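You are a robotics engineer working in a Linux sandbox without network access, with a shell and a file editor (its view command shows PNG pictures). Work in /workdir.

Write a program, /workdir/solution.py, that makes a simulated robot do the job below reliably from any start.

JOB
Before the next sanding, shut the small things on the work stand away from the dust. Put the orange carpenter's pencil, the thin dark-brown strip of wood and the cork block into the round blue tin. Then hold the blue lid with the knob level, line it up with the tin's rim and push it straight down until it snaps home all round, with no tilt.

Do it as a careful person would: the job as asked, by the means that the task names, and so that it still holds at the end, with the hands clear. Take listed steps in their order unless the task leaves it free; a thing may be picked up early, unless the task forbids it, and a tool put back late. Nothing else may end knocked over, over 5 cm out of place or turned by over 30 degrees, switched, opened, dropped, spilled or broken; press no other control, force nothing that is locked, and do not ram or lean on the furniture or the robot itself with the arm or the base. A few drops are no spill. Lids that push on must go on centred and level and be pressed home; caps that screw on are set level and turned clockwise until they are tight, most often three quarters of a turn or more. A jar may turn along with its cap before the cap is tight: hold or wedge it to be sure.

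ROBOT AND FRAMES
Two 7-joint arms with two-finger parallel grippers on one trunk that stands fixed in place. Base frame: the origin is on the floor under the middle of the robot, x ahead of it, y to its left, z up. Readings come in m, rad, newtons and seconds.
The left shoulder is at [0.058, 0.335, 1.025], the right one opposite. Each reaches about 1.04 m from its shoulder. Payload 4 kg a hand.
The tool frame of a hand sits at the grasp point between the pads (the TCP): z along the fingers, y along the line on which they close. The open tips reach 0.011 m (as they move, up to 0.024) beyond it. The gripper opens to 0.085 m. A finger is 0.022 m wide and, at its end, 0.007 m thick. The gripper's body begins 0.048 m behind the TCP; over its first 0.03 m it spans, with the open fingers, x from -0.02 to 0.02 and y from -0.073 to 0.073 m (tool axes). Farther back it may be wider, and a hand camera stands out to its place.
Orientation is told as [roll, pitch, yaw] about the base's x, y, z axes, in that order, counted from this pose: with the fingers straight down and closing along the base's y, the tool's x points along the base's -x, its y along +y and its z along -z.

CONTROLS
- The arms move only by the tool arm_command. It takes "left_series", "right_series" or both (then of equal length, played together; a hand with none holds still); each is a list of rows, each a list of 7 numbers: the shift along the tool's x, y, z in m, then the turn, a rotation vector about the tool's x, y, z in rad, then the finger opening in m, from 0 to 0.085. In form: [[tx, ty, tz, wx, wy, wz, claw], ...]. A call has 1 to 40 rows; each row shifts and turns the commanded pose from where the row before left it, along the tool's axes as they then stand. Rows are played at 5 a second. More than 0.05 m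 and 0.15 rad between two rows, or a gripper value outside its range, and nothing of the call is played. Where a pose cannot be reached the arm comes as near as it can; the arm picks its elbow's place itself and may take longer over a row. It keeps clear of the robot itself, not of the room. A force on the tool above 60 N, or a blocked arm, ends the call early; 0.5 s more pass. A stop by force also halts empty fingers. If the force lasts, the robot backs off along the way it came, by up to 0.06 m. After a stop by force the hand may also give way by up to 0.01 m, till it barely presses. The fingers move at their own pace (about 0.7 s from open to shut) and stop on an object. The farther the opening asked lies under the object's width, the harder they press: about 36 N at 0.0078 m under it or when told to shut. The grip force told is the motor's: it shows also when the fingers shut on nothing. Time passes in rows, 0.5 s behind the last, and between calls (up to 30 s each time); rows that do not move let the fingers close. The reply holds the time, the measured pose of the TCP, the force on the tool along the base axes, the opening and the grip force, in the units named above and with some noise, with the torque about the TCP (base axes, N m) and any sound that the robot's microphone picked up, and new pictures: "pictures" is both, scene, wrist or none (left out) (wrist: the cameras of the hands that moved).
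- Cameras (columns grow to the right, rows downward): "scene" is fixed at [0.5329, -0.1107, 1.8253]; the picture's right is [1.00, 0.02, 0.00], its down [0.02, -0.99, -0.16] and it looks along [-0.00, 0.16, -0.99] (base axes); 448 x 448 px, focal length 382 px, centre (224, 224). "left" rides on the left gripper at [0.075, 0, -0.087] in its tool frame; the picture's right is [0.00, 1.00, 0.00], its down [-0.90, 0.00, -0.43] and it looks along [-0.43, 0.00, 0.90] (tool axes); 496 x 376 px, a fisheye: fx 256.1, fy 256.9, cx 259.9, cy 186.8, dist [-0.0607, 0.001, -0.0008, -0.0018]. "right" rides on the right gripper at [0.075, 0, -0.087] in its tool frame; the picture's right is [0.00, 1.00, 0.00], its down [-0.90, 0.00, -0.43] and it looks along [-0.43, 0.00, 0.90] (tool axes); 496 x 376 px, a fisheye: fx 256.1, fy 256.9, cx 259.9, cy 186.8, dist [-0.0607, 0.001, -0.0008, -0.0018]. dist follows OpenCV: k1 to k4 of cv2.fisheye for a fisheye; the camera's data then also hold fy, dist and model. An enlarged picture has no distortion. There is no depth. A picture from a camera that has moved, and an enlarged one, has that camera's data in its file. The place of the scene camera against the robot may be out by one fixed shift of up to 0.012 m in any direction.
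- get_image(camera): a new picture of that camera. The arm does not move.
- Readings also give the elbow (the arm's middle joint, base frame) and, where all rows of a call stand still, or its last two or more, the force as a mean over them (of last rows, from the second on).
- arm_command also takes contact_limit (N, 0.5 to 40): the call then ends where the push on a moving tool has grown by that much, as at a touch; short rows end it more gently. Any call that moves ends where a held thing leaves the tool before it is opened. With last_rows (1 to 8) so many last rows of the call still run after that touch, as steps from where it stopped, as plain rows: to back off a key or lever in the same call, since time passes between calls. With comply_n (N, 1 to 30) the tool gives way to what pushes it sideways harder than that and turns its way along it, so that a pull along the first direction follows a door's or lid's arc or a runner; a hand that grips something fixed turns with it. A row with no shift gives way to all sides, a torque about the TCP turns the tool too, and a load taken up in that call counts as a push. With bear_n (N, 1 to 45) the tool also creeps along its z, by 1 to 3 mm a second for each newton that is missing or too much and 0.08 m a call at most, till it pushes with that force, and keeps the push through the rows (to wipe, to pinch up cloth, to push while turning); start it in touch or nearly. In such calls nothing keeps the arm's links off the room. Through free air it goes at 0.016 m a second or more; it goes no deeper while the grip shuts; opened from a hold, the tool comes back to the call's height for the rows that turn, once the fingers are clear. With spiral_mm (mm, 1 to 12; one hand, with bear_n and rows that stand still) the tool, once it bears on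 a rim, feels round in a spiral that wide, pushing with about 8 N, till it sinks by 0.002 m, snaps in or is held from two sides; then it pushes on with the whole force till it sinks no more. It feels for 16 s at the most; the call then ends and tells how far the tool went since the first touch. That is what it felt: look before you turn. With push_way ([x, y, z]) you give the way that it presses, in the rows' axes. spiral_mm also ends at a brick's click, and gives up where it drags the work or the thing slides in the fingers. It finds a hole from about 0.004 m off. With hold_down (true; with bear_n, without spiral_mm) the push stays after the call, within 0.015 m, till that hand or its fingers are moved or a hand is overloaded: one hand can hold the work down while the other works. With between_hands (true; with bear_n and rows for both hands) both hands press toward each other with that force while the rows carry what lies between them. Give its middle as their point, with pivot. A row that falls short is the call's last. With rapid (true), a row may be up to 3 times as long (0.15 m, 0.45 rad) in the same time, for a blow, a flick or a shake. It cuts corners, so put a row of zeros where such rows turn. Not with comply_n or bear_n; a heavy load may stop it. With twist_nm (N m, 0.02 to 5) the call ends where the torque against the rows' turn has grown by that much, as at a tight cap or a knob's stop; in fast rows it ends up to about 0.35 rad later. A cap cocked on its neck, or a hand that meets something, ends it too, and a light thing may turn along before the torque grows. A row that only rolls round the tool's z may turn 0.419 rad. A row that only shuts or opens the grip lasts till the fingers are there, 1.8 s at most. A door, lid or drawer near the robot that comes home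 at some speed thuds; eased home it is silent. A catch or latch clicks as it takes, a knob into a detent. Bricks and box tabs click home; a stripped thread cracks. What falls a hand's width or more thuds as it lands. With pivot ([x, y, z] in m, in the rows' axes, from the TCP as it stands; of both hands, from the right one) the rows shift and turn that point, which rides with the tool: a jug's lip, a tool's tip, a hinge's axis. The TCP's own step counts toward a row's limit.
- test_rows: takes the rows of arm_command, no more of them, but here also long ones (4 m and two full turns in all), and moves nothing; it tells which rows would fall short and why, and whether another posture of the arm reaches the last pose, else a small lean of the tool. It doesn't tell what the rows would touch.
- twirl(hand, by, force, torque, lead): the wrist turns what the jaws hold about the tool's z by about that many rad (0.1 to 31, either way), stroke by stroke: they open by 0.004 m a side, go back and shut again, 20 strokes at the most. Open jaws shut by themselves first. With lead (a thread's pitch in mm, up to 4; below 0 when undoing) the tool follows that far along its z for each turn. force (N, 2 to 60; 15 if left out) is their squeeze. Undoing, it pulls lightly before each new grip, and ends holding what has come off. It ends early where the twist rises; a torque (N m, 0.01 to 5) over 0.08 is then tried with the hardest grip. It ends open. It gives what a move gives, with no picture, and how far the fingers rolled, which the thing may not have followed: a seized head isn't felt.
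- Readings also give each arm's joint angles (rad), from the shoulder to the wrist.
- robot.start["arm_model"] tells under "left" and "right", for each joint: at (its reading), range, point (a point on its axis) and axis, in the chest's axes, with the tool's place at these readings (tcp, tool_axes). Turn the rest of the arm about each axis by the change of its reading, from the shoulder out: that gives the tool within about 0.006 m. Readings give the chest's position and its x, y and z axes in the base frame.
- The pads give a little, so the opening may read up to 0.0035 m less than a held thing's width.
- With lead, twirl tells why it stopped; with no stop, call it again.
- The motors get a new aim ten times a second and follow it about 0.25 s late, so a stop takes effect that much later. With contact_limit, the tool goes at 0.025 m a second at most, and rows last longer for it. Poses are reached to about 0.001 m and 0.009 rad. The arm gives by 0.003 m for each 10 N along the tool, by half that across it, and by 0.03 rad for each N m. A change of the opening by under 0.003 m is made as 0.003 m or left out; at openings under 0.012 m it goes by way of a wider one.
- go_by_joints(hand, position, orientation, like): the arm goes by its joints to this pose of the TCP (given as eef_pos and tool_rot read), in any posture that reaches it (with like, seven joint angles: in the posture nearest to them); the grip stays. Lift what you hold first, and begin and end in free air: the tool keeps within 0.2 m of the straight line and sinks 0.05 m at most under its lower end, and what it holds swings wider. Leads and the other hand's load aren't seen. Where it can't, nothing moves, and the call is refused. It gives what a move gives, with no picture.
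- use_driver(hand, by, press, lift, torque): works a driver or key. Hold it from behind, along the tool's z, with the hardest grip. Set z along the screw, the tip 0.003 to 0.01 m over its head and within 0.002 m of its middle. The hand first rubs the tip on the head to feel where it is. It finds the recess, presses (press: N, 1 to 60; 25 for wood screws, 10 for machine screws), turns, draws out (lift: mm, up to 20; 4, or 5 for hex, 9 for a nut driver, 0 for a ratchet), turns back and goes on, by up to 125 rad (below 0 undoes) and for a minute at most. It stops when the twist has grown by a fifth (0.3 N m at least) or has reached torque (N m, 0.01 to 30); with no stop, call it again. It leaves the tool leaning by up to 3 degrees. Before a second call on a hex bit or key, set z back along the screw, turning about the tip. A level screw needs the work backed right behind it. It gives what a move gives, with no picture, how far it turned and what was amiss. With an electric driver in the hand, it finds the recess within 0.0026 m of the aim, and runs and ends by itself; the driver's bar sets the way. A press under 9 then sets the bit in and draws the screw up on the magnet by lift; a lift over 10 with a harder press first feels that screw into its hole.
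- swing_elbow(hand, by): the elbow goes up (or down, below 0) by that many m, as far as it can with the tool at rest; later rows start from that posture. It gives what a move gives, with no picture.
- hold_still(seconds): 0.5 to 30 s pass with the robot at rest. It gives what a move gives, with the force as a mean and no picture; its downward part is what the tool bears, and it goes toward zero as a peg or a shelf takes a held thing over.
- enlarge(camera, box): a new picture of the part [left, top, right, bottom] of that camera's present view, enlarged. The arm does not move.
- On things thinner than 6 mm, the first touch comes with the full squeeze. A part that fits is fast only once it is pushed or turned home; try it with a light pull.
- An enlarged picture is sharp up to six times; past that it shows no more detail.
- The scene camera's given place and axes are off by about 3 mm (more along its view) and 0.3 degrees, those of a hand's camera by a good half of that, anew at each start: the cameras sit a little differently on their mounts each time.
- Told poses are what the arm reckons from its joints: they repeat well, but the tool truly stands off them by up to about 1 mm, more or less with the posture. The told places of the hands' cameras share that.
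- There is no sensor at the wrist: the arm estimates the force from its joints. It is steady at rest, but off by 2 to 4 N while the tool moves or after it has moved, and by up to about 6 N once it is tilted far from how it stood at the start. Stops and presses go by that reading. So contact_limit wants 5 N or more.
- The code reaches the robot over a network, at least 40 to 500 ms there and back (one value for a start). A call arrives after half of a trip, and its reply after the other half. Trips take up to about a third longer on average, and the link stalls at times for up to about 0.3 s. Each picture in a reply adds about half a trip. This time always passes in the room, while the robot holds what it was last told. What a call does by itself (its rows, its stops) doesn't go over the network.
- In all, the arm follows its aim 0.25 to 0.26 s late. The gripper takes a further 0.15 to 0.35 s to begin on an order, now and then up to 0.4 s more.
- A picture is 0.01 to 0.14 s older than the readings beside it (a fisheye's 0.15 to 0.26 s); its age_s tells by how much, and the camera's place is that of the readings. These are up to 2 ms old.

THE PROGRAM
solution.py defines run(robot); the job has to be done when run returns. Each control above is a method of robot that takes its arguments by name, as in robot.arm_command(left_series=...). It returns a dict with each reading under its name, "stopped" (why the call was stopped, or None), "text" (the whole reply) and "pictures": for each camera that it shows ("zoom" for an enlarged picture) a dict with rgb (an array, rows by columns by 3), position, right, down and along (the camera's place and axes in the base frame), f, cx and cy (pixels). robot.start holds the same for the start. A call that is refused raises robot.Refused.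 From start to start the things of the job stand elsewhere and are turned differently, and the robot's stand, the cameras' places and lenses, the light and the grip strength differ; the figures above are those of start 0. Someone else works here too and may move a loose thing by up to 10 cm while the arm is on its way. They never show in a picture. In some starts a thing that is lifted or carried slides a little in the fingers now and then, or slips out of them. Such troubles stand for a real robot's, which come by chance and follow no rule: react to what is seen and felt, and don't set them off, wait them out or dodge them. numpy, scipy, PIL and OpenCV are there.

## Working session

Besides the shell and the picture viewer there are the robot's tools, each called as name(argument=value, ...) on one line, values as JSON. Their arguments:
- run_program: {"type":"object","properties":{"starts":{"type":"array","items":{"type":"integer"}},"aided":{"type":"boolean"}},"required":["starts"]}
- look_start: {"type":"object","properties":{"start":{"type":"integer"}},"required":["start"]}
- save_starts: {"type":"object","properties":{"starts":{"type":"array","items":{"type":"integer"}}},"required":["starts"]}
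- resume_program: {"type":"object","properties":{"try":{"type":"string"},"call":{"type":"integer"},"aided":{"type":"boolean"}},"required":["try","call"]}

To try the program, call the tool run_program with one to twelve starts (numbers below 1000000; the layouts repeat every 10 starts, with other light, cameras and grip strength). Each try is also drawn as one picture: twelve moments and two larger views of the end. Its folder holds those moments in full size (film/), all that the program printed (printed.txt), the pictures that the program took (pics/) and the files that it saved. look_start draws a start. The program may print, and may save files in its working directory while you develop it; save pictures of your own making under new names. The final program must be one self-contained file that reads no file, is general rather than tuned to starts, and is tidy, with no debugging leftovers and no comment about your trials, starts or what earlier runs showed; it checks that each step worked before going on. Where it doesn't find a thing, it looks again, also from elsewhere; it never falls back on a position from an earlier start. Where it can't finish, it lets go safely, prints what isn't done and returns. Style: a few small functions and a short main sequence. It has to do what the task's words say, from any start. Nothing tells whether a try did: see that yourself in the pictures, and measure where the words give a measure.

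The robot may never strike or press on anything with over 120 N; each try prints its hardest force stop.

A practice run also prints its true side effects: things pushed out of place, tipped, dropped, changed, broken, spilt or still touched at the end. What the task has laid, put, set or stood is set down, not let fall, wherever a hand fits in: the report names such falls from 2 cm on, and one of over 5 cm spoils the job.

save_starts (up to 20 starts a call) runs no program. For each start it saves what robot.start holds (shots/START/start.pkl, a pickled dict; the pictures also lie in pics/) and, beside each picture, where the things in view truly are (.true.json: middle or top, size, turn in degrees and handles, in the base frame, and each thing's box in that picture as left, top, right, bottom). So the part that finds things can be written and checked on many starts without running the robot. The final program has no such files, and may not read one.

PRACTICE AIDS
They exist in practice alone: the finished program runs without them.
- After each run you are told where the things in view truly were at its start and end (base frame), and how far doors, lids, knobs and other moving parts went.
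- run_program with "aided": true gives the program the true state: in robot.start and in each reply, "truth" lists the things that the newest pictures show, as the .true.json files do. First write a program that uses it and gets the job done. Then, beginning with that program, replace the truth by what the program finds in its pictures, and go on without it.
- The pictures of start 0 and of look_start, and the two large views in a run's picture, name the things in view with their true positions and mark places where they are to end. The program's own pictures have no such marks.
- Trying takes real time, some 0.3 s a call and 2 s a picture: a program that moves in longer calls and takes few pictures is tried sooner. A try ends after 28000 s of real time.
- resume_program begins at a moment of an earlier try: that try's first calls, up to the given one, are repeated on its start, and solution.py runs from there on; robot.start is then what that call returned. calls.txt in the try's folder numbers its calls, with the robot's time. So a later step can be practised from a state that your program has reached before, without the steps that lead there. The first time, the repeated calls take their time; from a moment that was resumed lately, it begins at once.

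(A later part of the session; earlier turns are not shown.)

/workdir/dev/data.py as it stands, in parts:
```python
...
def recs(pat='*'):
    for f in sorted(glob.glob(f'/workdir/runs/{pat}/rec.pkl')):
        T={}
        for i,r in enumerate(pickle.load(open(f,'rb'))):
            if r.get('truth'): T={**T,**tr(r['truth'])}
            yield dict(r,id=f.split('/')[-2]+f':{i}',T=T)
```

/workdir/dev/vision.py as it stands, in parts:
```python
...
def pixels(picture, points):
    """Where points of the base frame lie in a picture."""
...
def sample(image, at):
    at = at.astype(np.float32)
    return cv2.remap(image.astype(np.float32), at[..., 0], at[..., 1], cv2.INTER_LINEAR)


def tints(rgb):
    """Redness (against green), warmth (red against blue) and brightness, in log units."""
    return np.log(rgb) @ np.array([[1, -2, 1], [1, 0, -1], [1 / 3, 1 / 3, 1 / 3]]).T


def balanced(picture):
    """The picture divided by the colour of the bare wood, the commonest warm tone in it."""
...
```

```bash
cd /workdir && ls -la . dev runs && cat dev/head.py dev/vision.py
```

```text
.:
total 44
drwxr-xr-x  7 agent agent 4096 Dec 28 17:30 .
drwxr-xr-x 22 root  root  4096 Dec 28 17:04 ..
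drwxr-xr-x  2 agent agent 4096 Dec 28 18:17 dev
-rw-r--r--  1 agent agent  681 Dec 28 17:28 mont.py
drwxr-xr-x  2 agent agent 4096 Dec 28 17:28 pics
drwxr-xr-x 13 agent agent 4096 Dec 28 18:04 runs
drwxr-xr-x 42 agent agent 4096 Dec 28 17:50 shots
-rw-r--r--  1 agent agent 5449 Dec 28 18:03 solution.py
drwxr-xr-x  3 agent agent 4096 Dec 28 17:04 start0
-rw-r--r--  1 agent agent  778 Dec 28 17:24 tab.py

dev:
total 76
drwxr-xr-x 2 agent agent 4096 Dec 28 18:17 .
drwxr-xr-x 7 agent agent 4096 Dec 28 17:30 ..
-rw-r--r-- 1 agent agent 2143 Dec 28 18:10 cstat.py
-rw-r--r-- 1 agent agent  895 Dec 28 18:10 data.py
-rw-r--r-- 1 agent agent 1477 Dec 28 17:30 e1.py
-rw-r--r-- 1 agent agent 1347 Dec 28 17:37 e2.py
-rw-r--r-- 1 agent agent 5273 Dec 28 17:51 e3.py
-rw-r--r-- 1 agent agent 3190 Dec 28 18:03 e4.py
-rw-r--r-- 1 agent agent 1434 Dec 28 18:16 head.py
-rw-r--r-- 1 agent agent 1303 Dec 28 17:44 kin.py
-rw-r--r-- 1 agent agent 2259 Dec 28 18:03 lib0.py
-rw-r--r-- 1 agent agent 1494 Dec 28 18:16 t1.py
-rw-r--r-- 1 agent agent 1803 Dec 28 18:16 t2.py
-rw-r--r-- 1 agent agent 1765 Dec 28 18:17 t3.py
-rw-r--r-- 1 agent agent 1132 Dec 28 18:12 v1.py
-rw-r--r-- 1 agent agent 1541 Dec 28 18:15 v2.py
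-rw-r--r-- 1 agent agent 7967 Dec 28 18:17 vision.py

runs:
total 52
drwxr-xr-x 13 agent agent 4096 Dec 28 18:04 .
drwxr-xr-x  7 agent agent 4096 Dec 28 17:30 ..
drwxr-xr-x  4 agent agent 4096 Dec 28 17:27 002_start0
drwxr-xr-x  4 agent agent 4096 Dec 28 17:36 003_start0
drwxr-xr-x  4 agent agent 4096 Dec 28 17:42 004_start0
drwxr-xr-x  4 agent agent 4096 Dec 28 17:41 004_start1
drwxr-xr-x  4 agent agent 4096 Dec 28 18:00 006_start1
drwxr-xr-x  4 agent agent 4096 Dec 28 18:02 006_start2
drwxr-xr-x  4 agent agent 4096 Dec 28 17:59 006_start3
drwxr-xr-x  4 agent agent 4096 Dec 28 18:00 006_start4
drwxr-xr-x  4 agent agent 4096 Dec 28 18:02 006_start5
drwxr-xr-x  4 agent agent 4096 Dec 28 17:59 006_start7
drwxr-xr-x  4 agent agent 4096 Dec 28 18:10 007_start3
"""Put the pencil, the wood strip and the cork block into the blue tin and snap its lid on."""
from collections import namedtuple

import cv2
import numpy as np
from scipy.optimize import least_squares
from scipy.spatial.transform import Rotation

# Colours are ranges of (redness, yellowness, brightness), in log units against bare wood.
ORANGE = ((0.20, 0.65), (-0.06, 0.24), (-0.40, 0.40))
DARK_BROWN = ((0.17, 0.46), (-0.08, 0.14), (-0.85, -0.28))
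REDDISH = ((0.11, 0.75), (-0.19, 0.28), (-1.00, 0.40))
TAN = ((0.07, 0.21), (0.08, 0.32), (-0.75, 0.40))

# A small thing: the ways it can lie (length, width, height), its colour on the stand, and the
# wider range that it shows in the hand's shadow or in the glare of the tin.
Thing = namedtuple("Thing", "name sizes colour close_colour")
PENCIL = Thing("pencil", [(0.170, 0.013, 0.007)], ORANGE, REDDISH)
STRIP = Thing("wood strip", [(0.130, 0.016, 0.006)], DARK_BROWN, REDDISH)
CORK = Thing("cork block", [(0.110, 0.060, 0.030), (0.110, 0.030, 0.060)], TAN, TAN)

TIN_RADIUS, TIN_HEIGHT, TIN_DEPTH = 0.098, 0.085, 0.081
LID_RADIUS = 0.101
LID_SKIRT = 0.015       # from the lid's foot up to the edge that is seen from above

UP = np.array([0.0, 0.0, 1.0])
REACH = ((0.20, 0.95), (-0.65, 0.65))   # x and y range in which things are looked for

Bar = namedtuple("Bar", "top yaw size score")    # top: the middle of its upper face
Disc = namedtuple("Disc", "centre normal score")


# ---------------------------------------------------------------- seeing

def pixels(picture, points):
    """Where points of the base frame lie in a picture."""
    rays = points - picture["position"]
    x, y, z = (rays @ picture[axis] for axis in ("right", "down", "along"))
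    if "dist" in picture:
        radius = np.hypot(x, y) + 1e-12
        angle = np.minimum(np.arctan2(radius, z), 1.4)
        scale = angle * np.polyval([*picture["dist"][::-1], 1.0], angle ** 2) / radius
    else:
        scale = 1.0 / np.maximum(z, 1e-3)
    return np.stack([picture["f"] * scale * x + picture["cx"],
                     picture.get("fy", picture["f"]) * scale * y + picture["cy"]], -1) - 0.5


def sample(image, at):
    at = at.astype(np.float32)
    return cv2.remap(image.astype(np.float32), at[..., 0], at[..., 1], cv2.INTER_LINEAR)


def tints(rgb):
    """Redness (against green), warmth (red against blue) and brightness, in log units."""
    return np.log(rgb) @ np.array([[1, -2, 1], [1, 0, -1], [1 / 3, 1 / 3, 1 / 3]]).T


def balanced(picture):
    """The picture divided by the colour of the bare wood, the commonest warm tone in it."""
    rgb = cv2.GaussianBlur(picture["rgb"].astype(np.float32), (0, 0), 0.6) + 8.0
    colours = rgb[::3, ::3].reshape(-1, 3)
    tint = tints(colours)
    wood, window = np.array([170.0, 150.0, 125.0]), (0.15, 0.22, 0.50)
    for _ in range(5):
        near = np.all(np.abs(tint - tints(wood)) < window, axis=1)
        if near.any():
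            wood, window = np.median(colours[near], axis=0), (0.05, 0.10, 0.35)
    return rgb / wood


def likeness(picture, colour):
    """1 where a pixel lies within a colour's ranges, falling softly to 0 outside them."""
    low, high = np.transpose(colour)
    tint = tints(balanced(picture))
    inside = np.minimum(tint - low, high - tint) / (high - low)
    return np.clip(0.5 + 4.0 * inside.min(axis=-1), 0.0, 1.0)


def blue_excess(picture):
    """About 0 on wood and in the dark, higher on bare metal, highest on blue paint."""
    rgb = balanced(picture)
    return rgb[..., 2] - rgb[..., 0]


def best_match(picture, image, area, height, step, templates):
    """Slide templates over the image as seen from above; gives (score, place, index)."""
    margin = step * (len(templates[0]) // 2)
    xs, ys = (np.arange(low - margin, high + margin, step) for low, high in area)
    plane = np.stack(np.meshgrid(xs, ys, [height], indexing="ij"), -1)[:, :, 0]
    view = sample(image, pixels(picture, plane))
    found = []
    for index, template in enumerate(templates):
        _, score, _, (col, row) = cv2.minMaxLoc(cv2.matchTemplate(view, template, cv2.TM_CCORR))
        half = len(template) // 2
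        found.append((score, plane[row + half, col + half], index))
    return max(found, key=lambda match: match[0])


def grid(extent, step):
    axis = step * np.arange(-int(extent / step), int(extent / step) + 1)
    return np.meshgrid(axis, axis, indexing="ij")


def weights(*zones):
    """A template that sums the means over some (weight, mask) zones."""
    return sum(weight * mask / max(mask.sum(), 1) for weight, mask in zones).astype(np.float32)


def bar_template(size, yaw, step):
    """Rewards a filled bar, its ends most, and penalises what goes on beyond its sides or ends."""
    x, y = grid(np.hypot(*size[:2]) / 2 + 0.018, step)
    along = np.abs(x * np.cos(yaw) + y * np.sin(yaw)) - size[0] / 2
    across = np.abs(y * np.cos(yaw) - x * np.sin(yaw)) - size[1] / 2
    body = (along < 0) & (across < -0.001)
    return weights((0.5, body), (0.5, body & (along > -0.02)),
                   (-1.0, (along < 0) & (np.abs(across - 0.007) < 0.004)),
                   (-0.8, (across < 0) & (np.abs(along - 0.011) < 0.006)))


def disc_template(radius, step):
    beyond = np.hypot(*grid(radius + 0.02, step)) - radius
    return weights((1.0, beyond < 0), (-1.0, np.abs(beyond - 0.01) < 0.006))


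def fit_outline(picture, image, outline, values, widths, least):
    """Move an outline onto the edges where the image falls by at least `least` going outward.

    outline(values) gives points and outward normals. The edges are sought within each of
    `widths` in turn. Gives the fitted values and which points of the outline lie on an edge.
    """
    for width in widths:
        points, normals = outline(values)
        rows = np.arange(len(points))
        base = pixels(picture, points)
        way = pixels(picture, points + 0.001 * normals) - base
        run = pixels(picture, points + 0.001 * np.cross(UP, normals)) - base
        across = np.stack([run[:, 1], -run[:, 0]], -1)
        across *= np.sign(np.sum(across * way, axis=1))[:, None]
        across /= np.linalg.norm(across, axis=1)[:, None] + 1e-12
        span = int(1000 * width * np.median(np.linalg.norm(way, axis=1))) + 4
        steps = np.arange(-span, span + 0.1, 0.5)
        profile = sample(image, base[:, None] + steps[:, None] * across[:, None])
        fall = cv2.GaussianBlur(profile[:, :-6] - profile[:, 6:], (5, 1), 1.0)
        peak = np.argmax(fall[:, 1:-1], axis=1) + 1
        before, at, after = (fall[rows, peak + shift] for shift in (-1, 0, 1))
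        between = np.clip((before - after) / np.minimum(2 * (before - 2 * at + after), -1e-6), -1, 1)
        edges = base + (steps[peak + 3] + 0.5 * between)[:, None] * across
        seen = at > least

        def misses(trial):
            return np.sum((pixels(picture, outline(trial)[0]) - edges) * across, axis=1)

        start = np.array(values, float)
        values = least_squares(lambda trial: np.r_[misses(trial)[seen], 20 * (trial - start)], start,
                               loss="cauchy", f_scale=max(0.4, 100 * width), x_scale="jac").x
    return values, seen & (np.abs(misses(values)) < 1.2)


def find_bar(picture, thing, colour, area, height, step):
    """The best match for a thing in an area, taking its top to lie at about this height."""
    poses = [(size, yaw) for size in thing.sizes for yaw in np.radians(np.arange(0, 180, 4))]
    score, top, index = best_match(picture, likeness(picture, colour), area, height, step,
                                   [bar_template(size, yaw, step) for size, yaw in poses])
    return Bar(top, poses[index][1], poses[index][0], score)


def fit_bar(picture, thing, bar):
    """Refine a bar on its edges; its known length gives its height."""
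    spread = np.linspace(-0.7, 0.7, 20)
    sides = np.repeat([[1, 0], [-1, 0], [0, 1], [0, -1]], len(spread), axis=0)
    places = sides + np.tile(spread, 4)[:, None] * np.abs(sides[:, ::-1])

    def outline(values):
        axes = Rotation.from_rotvec(values[3] * UP).as_matrix()[:, :2].T
        return values[:3] + (places * (bar.size[0] / 2, values[4] / 2)) @ axes, sides @ axes

    values, on_edge = fit_outline(picture, likeness(picture, thing.close_colour), outline,
                                  [*bar.top, bar.yaw, bar.size[1]], (0.015, 0.006, 0.002), 0.15)
    support = on_edge.reshape(4, -1).mean(axis=1)
    return Bar(values[:3], values[3], (bar.size[0], values[4], bar.size[2]), support)


def fit_disc(picture, image, disc, radius, widths, least, tilting):
    """Refine a circle on its edge; its known radius gives its height."""
    angles = np.linspace(0, 2 * np.pi, 180, endpoint=False)
    ring = np.stack([np.cos(angles), np.sin(angles), 0 * angles], -1)

    def lean(values):
        return Rotation.from_rotvec([*values[3:], 0.0] if tilting else np.zeros(3))

    def outline(values):
        normals = lean(values).apply(ring)
        return values[:3] + radius * normals, normals

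    start = [*disc.centre, *(swing(UP, disc.normal).as_rotvec()[:2] if tilting else ())]
    values, on_edge = fit_outline(picture, image, outline, start, widths, least)
    return Disc(values[:3], lean(values).apply(UP), on_edge.mean())


def swing(start, end):
    """The shortest turn that takes one direction to another."""
    return Rotation.align_vectors([end], [start])[0]
```

```bash
cd /workdir && cat dev/lib0.py dev/e3.py dev/data.py dev/t1.py dev/t2.py
```

```text
import numpy as np, pickle
from scipy.spatial.transform import Rotation as Rot
_print=print
def print(*a):
    with open('log.txt','a') as f: _print(*a,file=f)
R0=np.diag([-1.,1,-1])
def ori(yaw,pitch=0): return Rot.from_euler('z',yaw).as_matrix()@Rot.from_euler('y',pitch).as_matrix()@R0
class Arm:
    def __init__(s,robot,side):
        s.r=robot; s.side=side; s.take(robot.start); s.gap=0.085; s.yaw=robot.start[side+'_tool_rot'][2]; s.cp=s.p.copy(); s.cR=s.R.copy()
    def take(s,o):
        s.o=o
        s.p=np.array(o[s.side+'_eef_pos']); s.R=Rot.from_euler('xyz',o[s.side+'_tool_rot']).as_matrix()@R0
    def show(s,tag):
        o=s.o;k=s.side
        extra=[l for l in o['text'].split('\n') if not l.startswith(('left','right','chest','clock'))]
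        print(f"{o['clock']:.1f}",k[0],tag,'got',o[k+'_eef_pos'],o[k+'_tool_rot'],'F',o[k+'_wrist_force'],'T',o[k+'_wrist_torque'],'gap',o[k+'_finger_gap'],o[k+'_grasp_force'],'q',np.round(o[k+'_joint angles'],2).tolist(),[e[:90] for e in extra])
    def go(s,p,yaw=None,gap=None,step=0.045,still=0,track=True,**kw):
        if gap is not None: s.gap=gap
        if yaw is None: yaw=s.yaw
        p0,Rc=(s.cp,s.cR) if track else (s.p,s.R)
        d=np.array(p)-p0
        n=int(max(1,np.ceil(np.linalg.norm(d)/step),np.ceil(abs(yaw-s.yaw)/0.135)))
        rows=[]
        for i in range(n):
            Rn=ori(s.yaw+(yaw-s.yaw)*(i+1)/n)
            rows.append([*(Rc.T@d/n),*Rot.from_matrix(Rc.T@Rn).as_rotvec(),s.gap]); Rc=Rn
        rows+=[[0]*6+[s.gap]]*still
        o=s.r.arm_command(**{s.side+'_series':rows},**kw); s.take(o); s.yaw=yaw
        s.cp=np.array(p,float); s.cR=Rc
        if o['stopped'] and 'measured one' in o['stopped']: s.cp=s.p.copy(); s.cR=s.R.copy()
        elif o['stopped'] or 'bear_n' in kw:
            u=d/max(np.linalg.norm(d),1e-9); s.cp=p0+u*((s.p-p0)@u)
        s.show(f'-> {np.round(p,4).tolist()} {yaw:.2f}')
        return o
    def grip(s,gap,**kw):
        s.gap=gap
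        o=s.r.arm_command(**{s.side+'_series':[[0]*6+[gap]]},**kw); s.take(o); s.show(f'grip {gap}'); return o
    def hold(s,t=0.5):
        o=s.r.hold_still(seconds=t); s.take(o); s.show('hold'); return o
def truth(o,names=None):
    return {t['name']:t for t in o['truth'] if 'centre' in t}
REC=[]
def rec(o,tag):
    for c,p in o['pictures'].items():
        REC.append(dict(tag=tag,cam=c,pic=p,truth=o.get('truth'),o={k:v for k,v in o.items() if k not in('pictures','truth','text')}))
    pickle.dump(REC,open('rec.pkl','wb'))
def reach(g): return np.interp(g,[0,0.02,0.04,0.06,0.085],[0.0243,0.0243,0.0226,0.019,0.011])
def park(A,joints=False):
    s=1 if A.side=='left' else -1
    p=[0.45,s*0.6,1.05]
    if joints:
        o=A.r.go_by_joints(hand=A.side,position=p,orientation=[0,0,s*2.2],like=[-0.85,0.43,-0.38,1.33,0.16,1.41,1.41]); A.take(o); A.yaw=s*2.2; A.cp=np.array(p); A.cR=ori(A.yaw); A.show('joints')
    else:
        A.go([A.cp[0],A.cp[1],max(A.cp[2],0.95)]); A.go(p,yaw=s*2.2)
def near(A,p):
    s=1 if A.side=='left' else -1
    sh=np.array([0.06,s*0.335]); d=np.array(p[:2])-sh; m=np.sqrt(0.72**2-(p[2]+0.31-1.025)**2)
    n=np.linalg.norm(d)
    return [*(sh+d*min(1,m/n)),p[2]]
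def pickyaw(A,a):
    c=2.25 if A.side=='left' else -2.25
    return c+(a-c+np.pi/2)%np.pi-np.pi/2
def look(A,tag,T):
    o=A.r.get_image(camera=A.side); rec(o,tag)
    t=truth(o)
    for k in t:
        if k in T and k in NAMES and np.linalg.norm(np.subtract(t[k]['centre'],T[k]['centre']))>0.004: print('      MOVED',k,T[k]['centre'],T[k]['yaw'],'->',t[k]['centre'],t[k]['yaw'],'tilt',t[k]['tilt'],'rel',np.round(np.array(t[k]['centre'])-A.p,4))
    T.update(t)
def scene(robot,T,tag):
    o=robot.get_image(camera='scene'); rec(o,tag); t=truth(o)
    for k in t:
        if k in T and k in NAMES and np.linalg.norm(np.subtract(t[k]['centre'],T[k]['centre']))>0.004: print('      MOVED',k,T[k]['centre'],T[k]['yaw'],'->',t[k]['centre'],t[k]['yaw'],'tilt',t[k]['tilt'])
    T.update(t)
NAMES=["carpenter's pencil",'sapele offcut','cork block','biscuit tin','lid']
def run(robot):
    L=Arm(robot,'left');R=Arm(robot,'right')
    T=truth(robot.start)
    park(L,True);park(R,True)
    scene(robot,T,'scene')
    for name,A,gap,off,pa in ((NAMES[0],R,0.04,-0.016,0),(NAMES[1],R,0.04,0.016,0),(NAMES[2],L,0.085,0,np.pi/2)):
      for k in range(3):
        t=T[name]; w=t['size'][1]
        if np.linalg.norm(np.subtract(t['centre'],T['biscuit tin']['centre'])[:2])<0.06: break
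        A.go(near(A,[*t['centre'][:2],0.92]),yaw=pickyaw(A,np.radians(t['yaw'])),gap=gap)
        look(A,'hover '+name,T); t=T[name]
        A.go(near(A,[*t['centre'][:2],t['foot_top_z'][1]+0.045]),yaw=pickyaw(A,np.radians(t['yaw'])))
        look(A,'low '+name,T)
        if np.linalg.norm(np.subtract(t['centre'],T[name]['centre']))>0.004:
            A.go(near(A,[*t['centre'][:2],0.92])); continue
        z=t['foot_top_z'][0]
        if gap<0.05:
            A.go([*t['centre'][:2],z+0.015],step=0.003,contact_limit=6)
            A.go(A.cp+[0,0,0.0025])
        else:
            A.go([*t['centre'][:2],z+0.019+0.008],step=0.004,contact_limit=6)
        h=A.p[2]-z
        A.grip(0.0)
        o=A.go(near(A,[*t['centre'][:2],0.88+h]),step=0.025)
        look(A,'lifted '+name,T)
        if A.o[A.side+'_finger_gap']<w/2: 
            park(A); scene(robot,T,'scene drop'); continue
        tin=T['biscuit tin']['centre']; yaw=pickyaw(A,-2.4+pa)
        o=A.go([*tin[:2],0.88+h],yaw=yaw,step=0.03)
        look(A,'over '+name,T)
        if A.o[A.side+'_finger_gap']<w/2: 
            park(A); scene(robot,T,'scene drop'); continue
        tin=np.array(T['biscuit tin']['centre'])[:2]
        xy=tin+off*np.array([-np.sin(-2.4),np.cos(-2.4)])-(np.array(T[name]['centre'])-A.p)[:2]
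        A.go([*xy,0.88+h])
        A.go([*xy,0.80+h],step=0.015,contact_limit=8)
        A.go([*xy,0.765+h],step=0.003,contact_limit=6)
        A.grip(min(0.085,w+0.01))
        A.go([*xy,0.93])
        look(A,'placed '+name,T)
        print('   ',T[name])
        break
      if name!=NAMES[0]: park(A); scene(robot,T,'scene after '+name)
    A=R
    for k in range(3):
        lid=np.array(T['lid']['centre']); tin=np.array(T['biscuit tin']['centre'])
        A.go([*tin[:2],0.93],yaw=-2.0,gap=0.04); A.go([*tin[:2],0.90]); look(A,'tin',T)
        A.go([*lid[:2],0.93]); look(A,'hover lid',T); lid=np.array(T['lid']['centre'])
        A.go([*lid[:2],0.85]); look(A,'low lid',T); lid=np.array(T['lid']['centre'])
        A.go([*lid[:2],0.85])
        A.go([*lid[:2],0.79],step=0.003,contact_limit=6)
        A.go(A.cp+[0,0,0.002])
        A.grip(0.0); look(A,'gripped lid',T)
        A.go([*lid[:2],0.925],step=0.02); look(A,'lifted lid',T)
        if A.o['right_finger_gap']<0.01: park(A); scene(robot,T,'scene drop'); continue
        tin=np.array(T['biscuit tin']['centre'])
        A.go([*tin[:2],0.925],step=0.025); look(A,'over lid',T)
        if A.o['right_finger_gap']<0.01: park(A); scene(robot,T,'scene drop'); continue
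        tin=np.array(T['biscuit tin']['centre'])
        xy=tin[:2]-(np.array(T['lid']['centre'])-A.p)[:2]
        A.go([*xy,0.915])
        A.go([*xy,0.87],step=0.003,contact_limit=5); look(A,'touch lid',T); print(T['lid'])
        for i in range(14):
            o=A.go(A.cp-[0,0,0.002],still=2)
            if 'snap' in o['text']: break
        look(A,'snapped lid',T); print(T['lid'])
        A.go([*A.cp[:2],A.p[2]])
        A.grip(0.05)
        A.go([*xy,0.95]); look(A,'end',T)
        break
    park(A); scene(robot,T,'scene end')
    for n in NAMES: print(T[n])
import pickle,json,glob,numpy as np
NAMES={"carpenter's pencil":'pencil','sapele offcut':'strip','cork block':'cork','biscuit tin':'tin','lid':'lid'}
def tr(things): return {NAMES.get(t['name'],t['name']):t for t in things if 'centre' in t}
def starts(cams=('scene',)):
    for d in sorted(glob.glob('/workdir/shots/*'),key=lambda s:int(s.split('/')[-1])):
        s=pickle.load(open(d+'/start.pkl','rb')); T={}
        for c in ('scene','left','right'): T.update(tr(json.load(open(f'{d}/pics/000_{c}.true.json'))['things']))
        for c in cams: yield dict(id=d.split('/')[-1],tag='start',cam=c,pic=s['pictures'][c],T=T,o=s)
def recs(pat='*'):
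    for f in sorted(glob.glob(f'/workdir/runs/{pat}/rec.pkl')):
        T={}
        for i,r in enumerate(pickle.load(open(f,'rb'))):
            if r.get('truth'): T={**T,**tr(r['truth'])}
            yield dict(r,id=f.split('/')[-2]+f':{i}',T=T)
import sys; sys.path.insert(0,'dev')
from data import *
exec(open('dev/head.py').read()+open('dev/vision.py').read())
np.set_printoptions(precision=3,suppress=True)
S={}
for r in list(starts())+[r for r in recs('006*') if r['tag']=='scene']:
    T=r['T'];pic=r['pic']
    out=[]
    for n,th in (('pencil',PENCIL),('strip',STRIP),('cork',CORK)):
        im=likeness(pic,th.colour); yaws=np.radians(np.arange(0,180,4))
        tp=[bar_template(th.sizes[0],y,0.003) for y in yaws]
        sc,p,i=best_match(pic,im,REACH,0.76,0.003,tp)
        e=np.linalg.norm((p-T[n]['centre'])[:2]); dy=(np.degrees(yaws[i])-T[n]['yaw']+90)%180-90
        uv=pixels(pic,p); t=T[n]; a=np.radians(t['yaw']); h=np.array([np.cos(a),np.sin(a),0])*t['size'][0]/2
        im2=im.copy(); q=pixels(pic,np.array([p-h,p+h])).astype(int); cv2.line(im2,tuple(q[0]),tuple(q[1]),0,int(t['size'][1]*pic['f'])+8)
        sc2,p2,_=best_match(pic,im2,REACH,0.76,0.003,tp)
        S.setdefault(n,[]).append((sc,e,abs(dy),sc2,*p2[:2]))
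    b=likeness(pic,((-0.7,-0.12),(-1.0,-0.30),(-1.2,0.6)))
    best=max((best_match(pic,b,REACH,z,0.004,[disc_template(0.101,0.004)]) for z in np.arange(0.55,1.0,0.015)),key=lambda m:m[0])
    if 'lid' in T: S.setdefault('lid',[]).append((best[0],np.linalg.norm((best[1]-T['lid']['centre'])[:2]),best[1][2]))
for k,v in S.items():
    v=np.array(v); print(k,'min',v.min(0),'med',np.median(v,0),'max',v.max(0)); print('   worst',np.argsort(v[:,0])[:4],np.sort(v[:,0])[:4], np.argsort(-v[:,1])[:3])
import sys; sys.path.insert(0,'dev')
from data import *
exec(open('dev/head.py').read()+open('dev/vision.py').read())
np.set_printoptions(precision=2,suppress=True,linewidth=170)
S={}
rng=np.random.default_rng(0)
for r in recs('006*'):
    if r['cam']=='scene': continue
    T=r['T'];pic=r['pic'];tag=r['tag']
    ex=np.array([pic['down'][0],pic['down'][1],0]);ex/=np.linalg.norm(ex); ey=np.cross(UP,ex); A=np.array([ex,ey,UP])
    n=NAMES.get(tag.split(' ',1)[-1])
    if n in('pencil','strip','cork'):
        th={'pencil':PENCIL,'strip':STRIP,'cork':CORK}[n]; t=T[n]; c=np.array(t['centre'])+[0,0,t['size'][2]/2]
        b=find_bar(pic,th,th.close_colour,[(c[0]-.05,c[0]+.05),(c[1]-.05,c[1]+.05)],c[2]+rng.uniform(-.01,.01),0.002)
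        f=fit_bar(pic,th,b)
        S.setdefault(tag,[]).append([b.score,f.score.mean(),f.score.min(),f.size[1]*1000,*(A@(f.top-c)*1000),(np.degrees(f.yaw)-t['yaw']+90)%180-90])
    if tag=='tin' or tag.startswith(('over','placed')) and n!='lid':
        c=np.array(T['tin']['centre']);c[2]=0.859
        d=fit_disc(pic,blue_excess(pic),Disc(c+rng.uniform(-.015,.015,3),UP,0),TIN_RADIUS,(0.03,0.012,0.004,0.002),0.04,False)
        S.setdefault('TIN '+tag,[]).append([d.score,*(A@(d.centre-c)*1000)])
        if tag=='tin': tin_e=A@(d.centre-c)*1000
    if n=='lid' and T['lid']['tilt']==0:
        c=np.array(T['lid']['centre']);c[2]+=LID_SKIRT-0.017
        d=fit_disc(pic,blue_excess(pic),Disc(c+rng.uniform(-.015,.015,3),UP,0),LID_RADIUS,(0.03,0.012,0.004,0.002),0.1,True)
        S.setdefault(tag,[]).append([d.score,*(A@(d.centre-c)*1000),*np.degrees(A@d.normal)[:2]])
        S.setdefault('DIFF '+tag,[]).append(A@(d.centre-c)*1000-tin_e)
for k,v in sorted(S.items()):
    v=np.array(v); print(f'{k:30}',len(v),'mean',v.mean(0),'sd',v.std(0),'min',v.min(0)[:3])
```

```bash
cd /workdir && python3 - <<'E'
import re
s=open('dev/head.py').read()
a=s.index('# Colours are'); b=s.index('# A small thing')
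s=s[:a]+'''# Colours are ranges of (redness, warmth, brightness), in log units against bare wood.
ORANGE = ((0.13, 0.60), (0.20, 1.00), (-0.36, 0.40))
DARK_BROWN = ((0.13, 0.50), (0.10, 0.65), (-0.90, -0.32))
REDDISH = ((0.14, 0.60), (-0.05, 1.10), (-1.60, 0.40))
TAN = ((-0.135, 0.02), (0.16, 0.52), (-0.85, 0.40))
BLUE = ((-0.15, 0.60), (-1.60, -0.48), (-1.80, 0.70))

'''+s[b:]
open('dev/head.py','w').write(s)
s=open('dev/t1.py').read()
s=s.replace("((-0.7,-0.12),(-1.0,-0.30),(-1.2,0.6))","BLUE")
open('dev/t1.py','w').write(s)
E
time python3 dev/t1.py; time python3 dev/t2.py
```

```text
pencil min [ 0.78   0.     0.     0.061  0.2   -0.275] med [0.933 0.006 0.    0.104 0.482 0.292] max [0.973 0.013 0.    0.149 0.701 0.64 ]
   worst [ 8 27 16 29] [0.78  0.859 0.877 0.885] [ 4 43 32]
strip min [ 0.883  0.001  0.     0.309  0.269 -0.605] med [0.941 0.006 1.    0.392 0.619 0.157] max [0.982 0.015 2.    0.571 0.794 0.547]
   worst [18 19  5 44] [0.883 0.891 0.895 0.9  ] [ 9  4 43]
cork min [ 0.536  0.001  0.     0.208  0.407 -0.056] med [0.898 0.008 4.    0.272 0.65  0.043] max [0.979 0.022 4.    0.337 0.842 0.64 ]
   worst [22 27 23 34] [0.536 0.705 0.75  0.781] [34 22 18]
lid min [0.582 0.002 0.745] med [0.958 0.007 0.775] max [0.981 0.017 0.79 ]
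   worst [ 5 18 20 22] [0.582 0.733 0.831 0.851] [32  7  9]
DIFF gripped lid               7 mean [ 0.3   0.   -2.55] sd [0.24 0.56 0.23] min [-0.19 -0.67 -2.91]
DIFF hover lid                 7 mean [ 1.08 -0.15 -4.81] sd [0.63 0.43 0.54] min [-0.41 -0.66 -5.39]
DIFF lifted lid                7 mean [ 0.55 -0.08 -2.45] sd [0.32 0.24 0.83] min [-0.16 -0.41 -4.26]
DIFF low lid                   7 mean [ 0.43  0.13 -2.92] sd [0.5  0.31 0.43] min [-0.22 -0.5  -3.48]
DIFF over lid                  5 mean [ 0.87  0.14 -2.77] sd [0.27 0.21 0.26] min [ 0.45 -0.08 -3.18]
DIFF snapped lid               5 mean [ 0.44  0.16 -2.5 ] sd [0.26 0.36 0.23] min [ 0.02 -0.33 -2.73]
DIFF touch lid                 5 mean [ 0.56  0.07 -2.37] sd [0.42 0.34 0.29] min [-0.27 -0.46 -2.69]
TIN over carpenter's pencil    6 mean [0.64 0.71 0.56 1.41] sd [0.01 2.   1.3  1.74] min [ 0.63 -2.05 -1.15]
TIN over cork block            6 mean [ 0.71  0.56 -0.13 -0.5 ] sd [0.   1.72 1.79 2.26] min [ 0.71 -1.65 -1.84]
TIN over sapele offcut         6 mean [0.65 0.6  0.5  1.48] sd [0.01 1.87 1.21 1.85] min [ 0.64 -1.42 -1.25]
TIN placed carpenter's pencil  6 mean [0.73 0.82 0.27 1.25] sd [0.01 1.73 1.29 1.71] min [ 0.72 -1.21 -1.4 ]
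TIN placed cork block          6 mean [ 0.88  0.7  -0.3   0.01] sd [0.01 1.83 1.89 2.39] min [ 0.87 -1.85 -2.13]
TIN placed sapele offcut       6 mean [0.78 1.23 0.46 1.03] sd [0.   2.25 0.98 1.82] min [ 0.78 -1.   -0.91]
TIN tin                        7 mean [0.76 0.58 0.33 1.65] sd [0.01 1.84 1.07 2.07] min [ 0.76 -1.21 -1.13]
gripped lid                    7 mean [ 0.74  0.88  0.34 -0.9  -0.34  0.07] sd [0.   1.71 0.85 2.06 0.17 0.05] min [ 0.74 -0.82 -1.39]
hover carpenter's pencil       6 mean [ 0.94  0.96  0.86 13.7   0.36  0.7  -1.47  0.26] sd [0.05 0.01 0.03 0.15 2.26 1.14 1.94 0.15] min [0.85 0.95 0.8 ]
hover cork block               6 mean [ 0.91  1.    1.   59.91  0.09 -0.03 -5.25 -0.08] sd [0.04 0.   0.   0.34 2.33 1.39 3.66 0.24] min [0.86 1.   1.  ]
hover lid                      7 mean [ 0.92  1.66  0.18 -3.16 -0.22  0.27] sd [0.01 1.8  0.96 2.02 0.2  0.08] min [ 0.92  0.17 -1.65]
hover sapele offcut            6 mean [ 0.91  0.98  0.91 16.1   1.13  0.55 -1.84 -0.03] sd [0.04 0.02 0.09 0.29 1.38 1.28 2.09 0.26] min [0.83 0.95 0.8 ]
lifted carpenter's pencil      6 mean [ 0.84  0.83  0.59 12.42 -2.15  0.3   1.45  0.06] sd [0.12 0.09 0.25 0.48 5.52 0.82 4.11 0.15] min [0.67 0.64 0.05]
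lifted cork block              6 mean [ 0.86  0.84  0.62 55.98 -4.16 -0.17 -0.29  0.05] sd [0.07 0.02 0.04 0.43 1.56 1.48 2.32 0.12] min [0.77 0.79 0.55]
lifted lid                     7 mean [ 0.76  1.13  0.25 -0.8  -0.43  0.09] sd [0.05 1.67 0.87 1.56 0.14 0.09] min [ 0.73 -0.42 -1.04]
lifted sapele offcut           6 mean [ 0.91  0.89  0.75 15.58 -0.09 -0.04  0.4   0.01] sd [0.07 0.05 0.06 0.19 1.26 0.7  1.97 0.25] min [0.76 0.81 0.7 ]
low carpenter's pencil         6 mean [ 0.93  0.98  0.93 13.66  0.78  0.75 -0.24  0.24] sd [0.07 0.01 0.02 0.09 1.24 1.02 1.68 0.12] min [0.76 0.97 0.9 ]
low cork block                 6 mean [ 0.9   0.97  0.91 59.06 -0.6   0.05 -3.91 -0.06] sd [0.1  0.03 0.12 0.61 2.04 1.37 2.71 0.24] min [0.74 0.9  0.65]
low lid                        7 mean [ 0.87  1.01  0.46 -1.27 -0.15  0.05] sd [0.   1.92 0.86 2.08 0.17 0.1 ] min [ 0.87 -1.28 -0.83]
low sapele offcut              6 mean [ 0.86  0.98  0.91 16.1   0.09  0.18 -0.6  -0.13] sd [0.04 0.02 0.09 0.21 1.46 0.78 2.18 0.19] min [0.8  0.95 0.8 ]
over carpenter's pencil        6 mean [ 0.79  0.74  0.46 13.9   0.93  0.49 -0.81  0.07] sd [0.08 0.05 0.09 0.36 1.76 1.09 1.97 0.41] min [0.69 0.69 0.35]
over cork block                6 mean [ 0.81  0.81  0.66 56.17 -3.68 -0.18 -1.08 -0.21] sd [0.08 0.05 0.05 0.15 1.65 1.35 2.25 0.38] min [0.66 0.74 0.55]
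over lid                       5 mean [ 0.74  2.13  0.58 -2.37 -0.32  0.23] sd [0.   1.65 1.11 0.72 0.19 0.1 ] min [ 0.74 -0.25 -0.85]
over sapele offcut             6 mean [ 0.78  0.65  0.38 18.08 -0.44 -0.92  1.39  0.77] sd [0.03 0.09 0.11 0.99 1.62 0.98 2.09 0.61] min [0.74 0.49 0.2 ]
placed carpenter's pencil      6 mean [ 0.81  1.    1.   12.67  0.93  0.01  0.14 -0.04] sd [0.07 0.   0.   0.13 1.6  1.37 1.64 0.2 ] min [0.71 1.   1.  ]
placed cork block              6 mean [ 0.86  1.    0.98 59.03  1.25 -0.4  -6.63  0.11] sd [0.06 0.01 0.02 0.08 1.83 2.02 2.3  0.42] min [0.81 0.99 0.95]
placed sapele offcut           6 mean [ 0.84  0.99  0.98 13.94 -0.94 -4.5   1.37 -0.26] sd [ 0.06  0.01  0.04  1.31  6.18  9.78 13.26  0.41] min [0.76 0.97 0.9 ]
snapped lid                    5 mean [ 0.74  1.7   0.6  -2.1  -0.3   0.21] sd [0.   1.69 1.23 0.68 0.19 0.05] min [ 0.74 -0.84 -1.32]
touch lid                      5 mean [ 0.74  1.82  0.51 -1.96 -0.33  0.28] sd [0.   1.74 1.28 0.67 0.19 0.12] min [ 0.74 -0.42 -1.  ]
real	0m40.250s
user	0m38.972s
sys	0m1.345s

real	0m14.024s
user	0m13.618s
sys	0m0.580s
```

```bash
cd /workdir && cat > dev/v3.py <<'E'
import sys; sys.path.insert(0,'dev')
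from data import *
exec(open('dev/head.py').read()+open('dev/vision.py').read())
rs=[r for r in recs('006*') if r['tag']=='scene']
rows=[]
for r in rs[:6]:
    pic=r['pic']; 
    xs=np.arange(0.2,0.95,0.0025); ys=np.arange(0.45,-0.65,-0.0025)
    plane=np.stack(np.meshgrid(xs,ys,[0.80]),-1)[:,:,0]
    at=pixels(pic,plane)
    v=sample(pic['rgb'],at).astype(np.uint8)
    t=tints(balanced(pic))
    w=np.clip(128-sample(t[...,1],at)*300,0,255).astype(np.uint8)
    rows.append(np.vstack([v,np.dstack([w]*3)]))
cv2.imwrite('pics/a.png',np.hstack(rows)[...,::-1])
E
python3 dev/v3.py
```

```text
(no output)
```

View /workdir/pics/a.png

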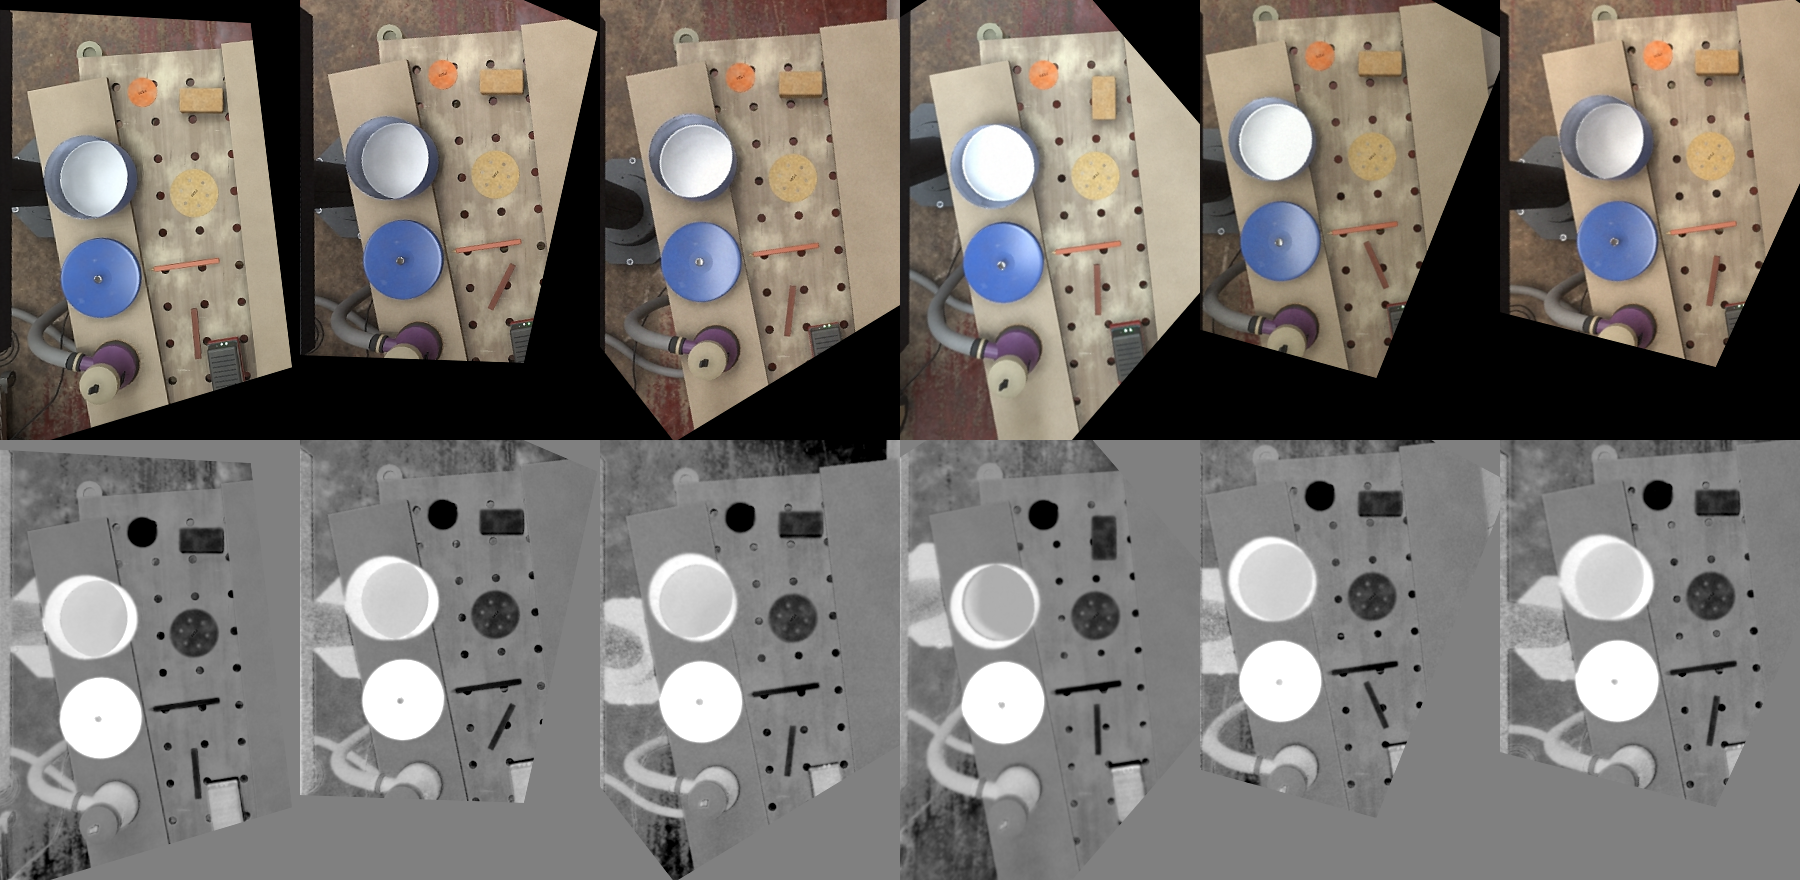

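```bash
cd /workdir && cut -c1-210 runs/006_start3/log.txt | sed -e 's/ q \[.*\] \[/ [/' | sed -n '1,22p;52,80p'
```

```text
cut: runs/006_start3/log.txt: No such file or directory
```

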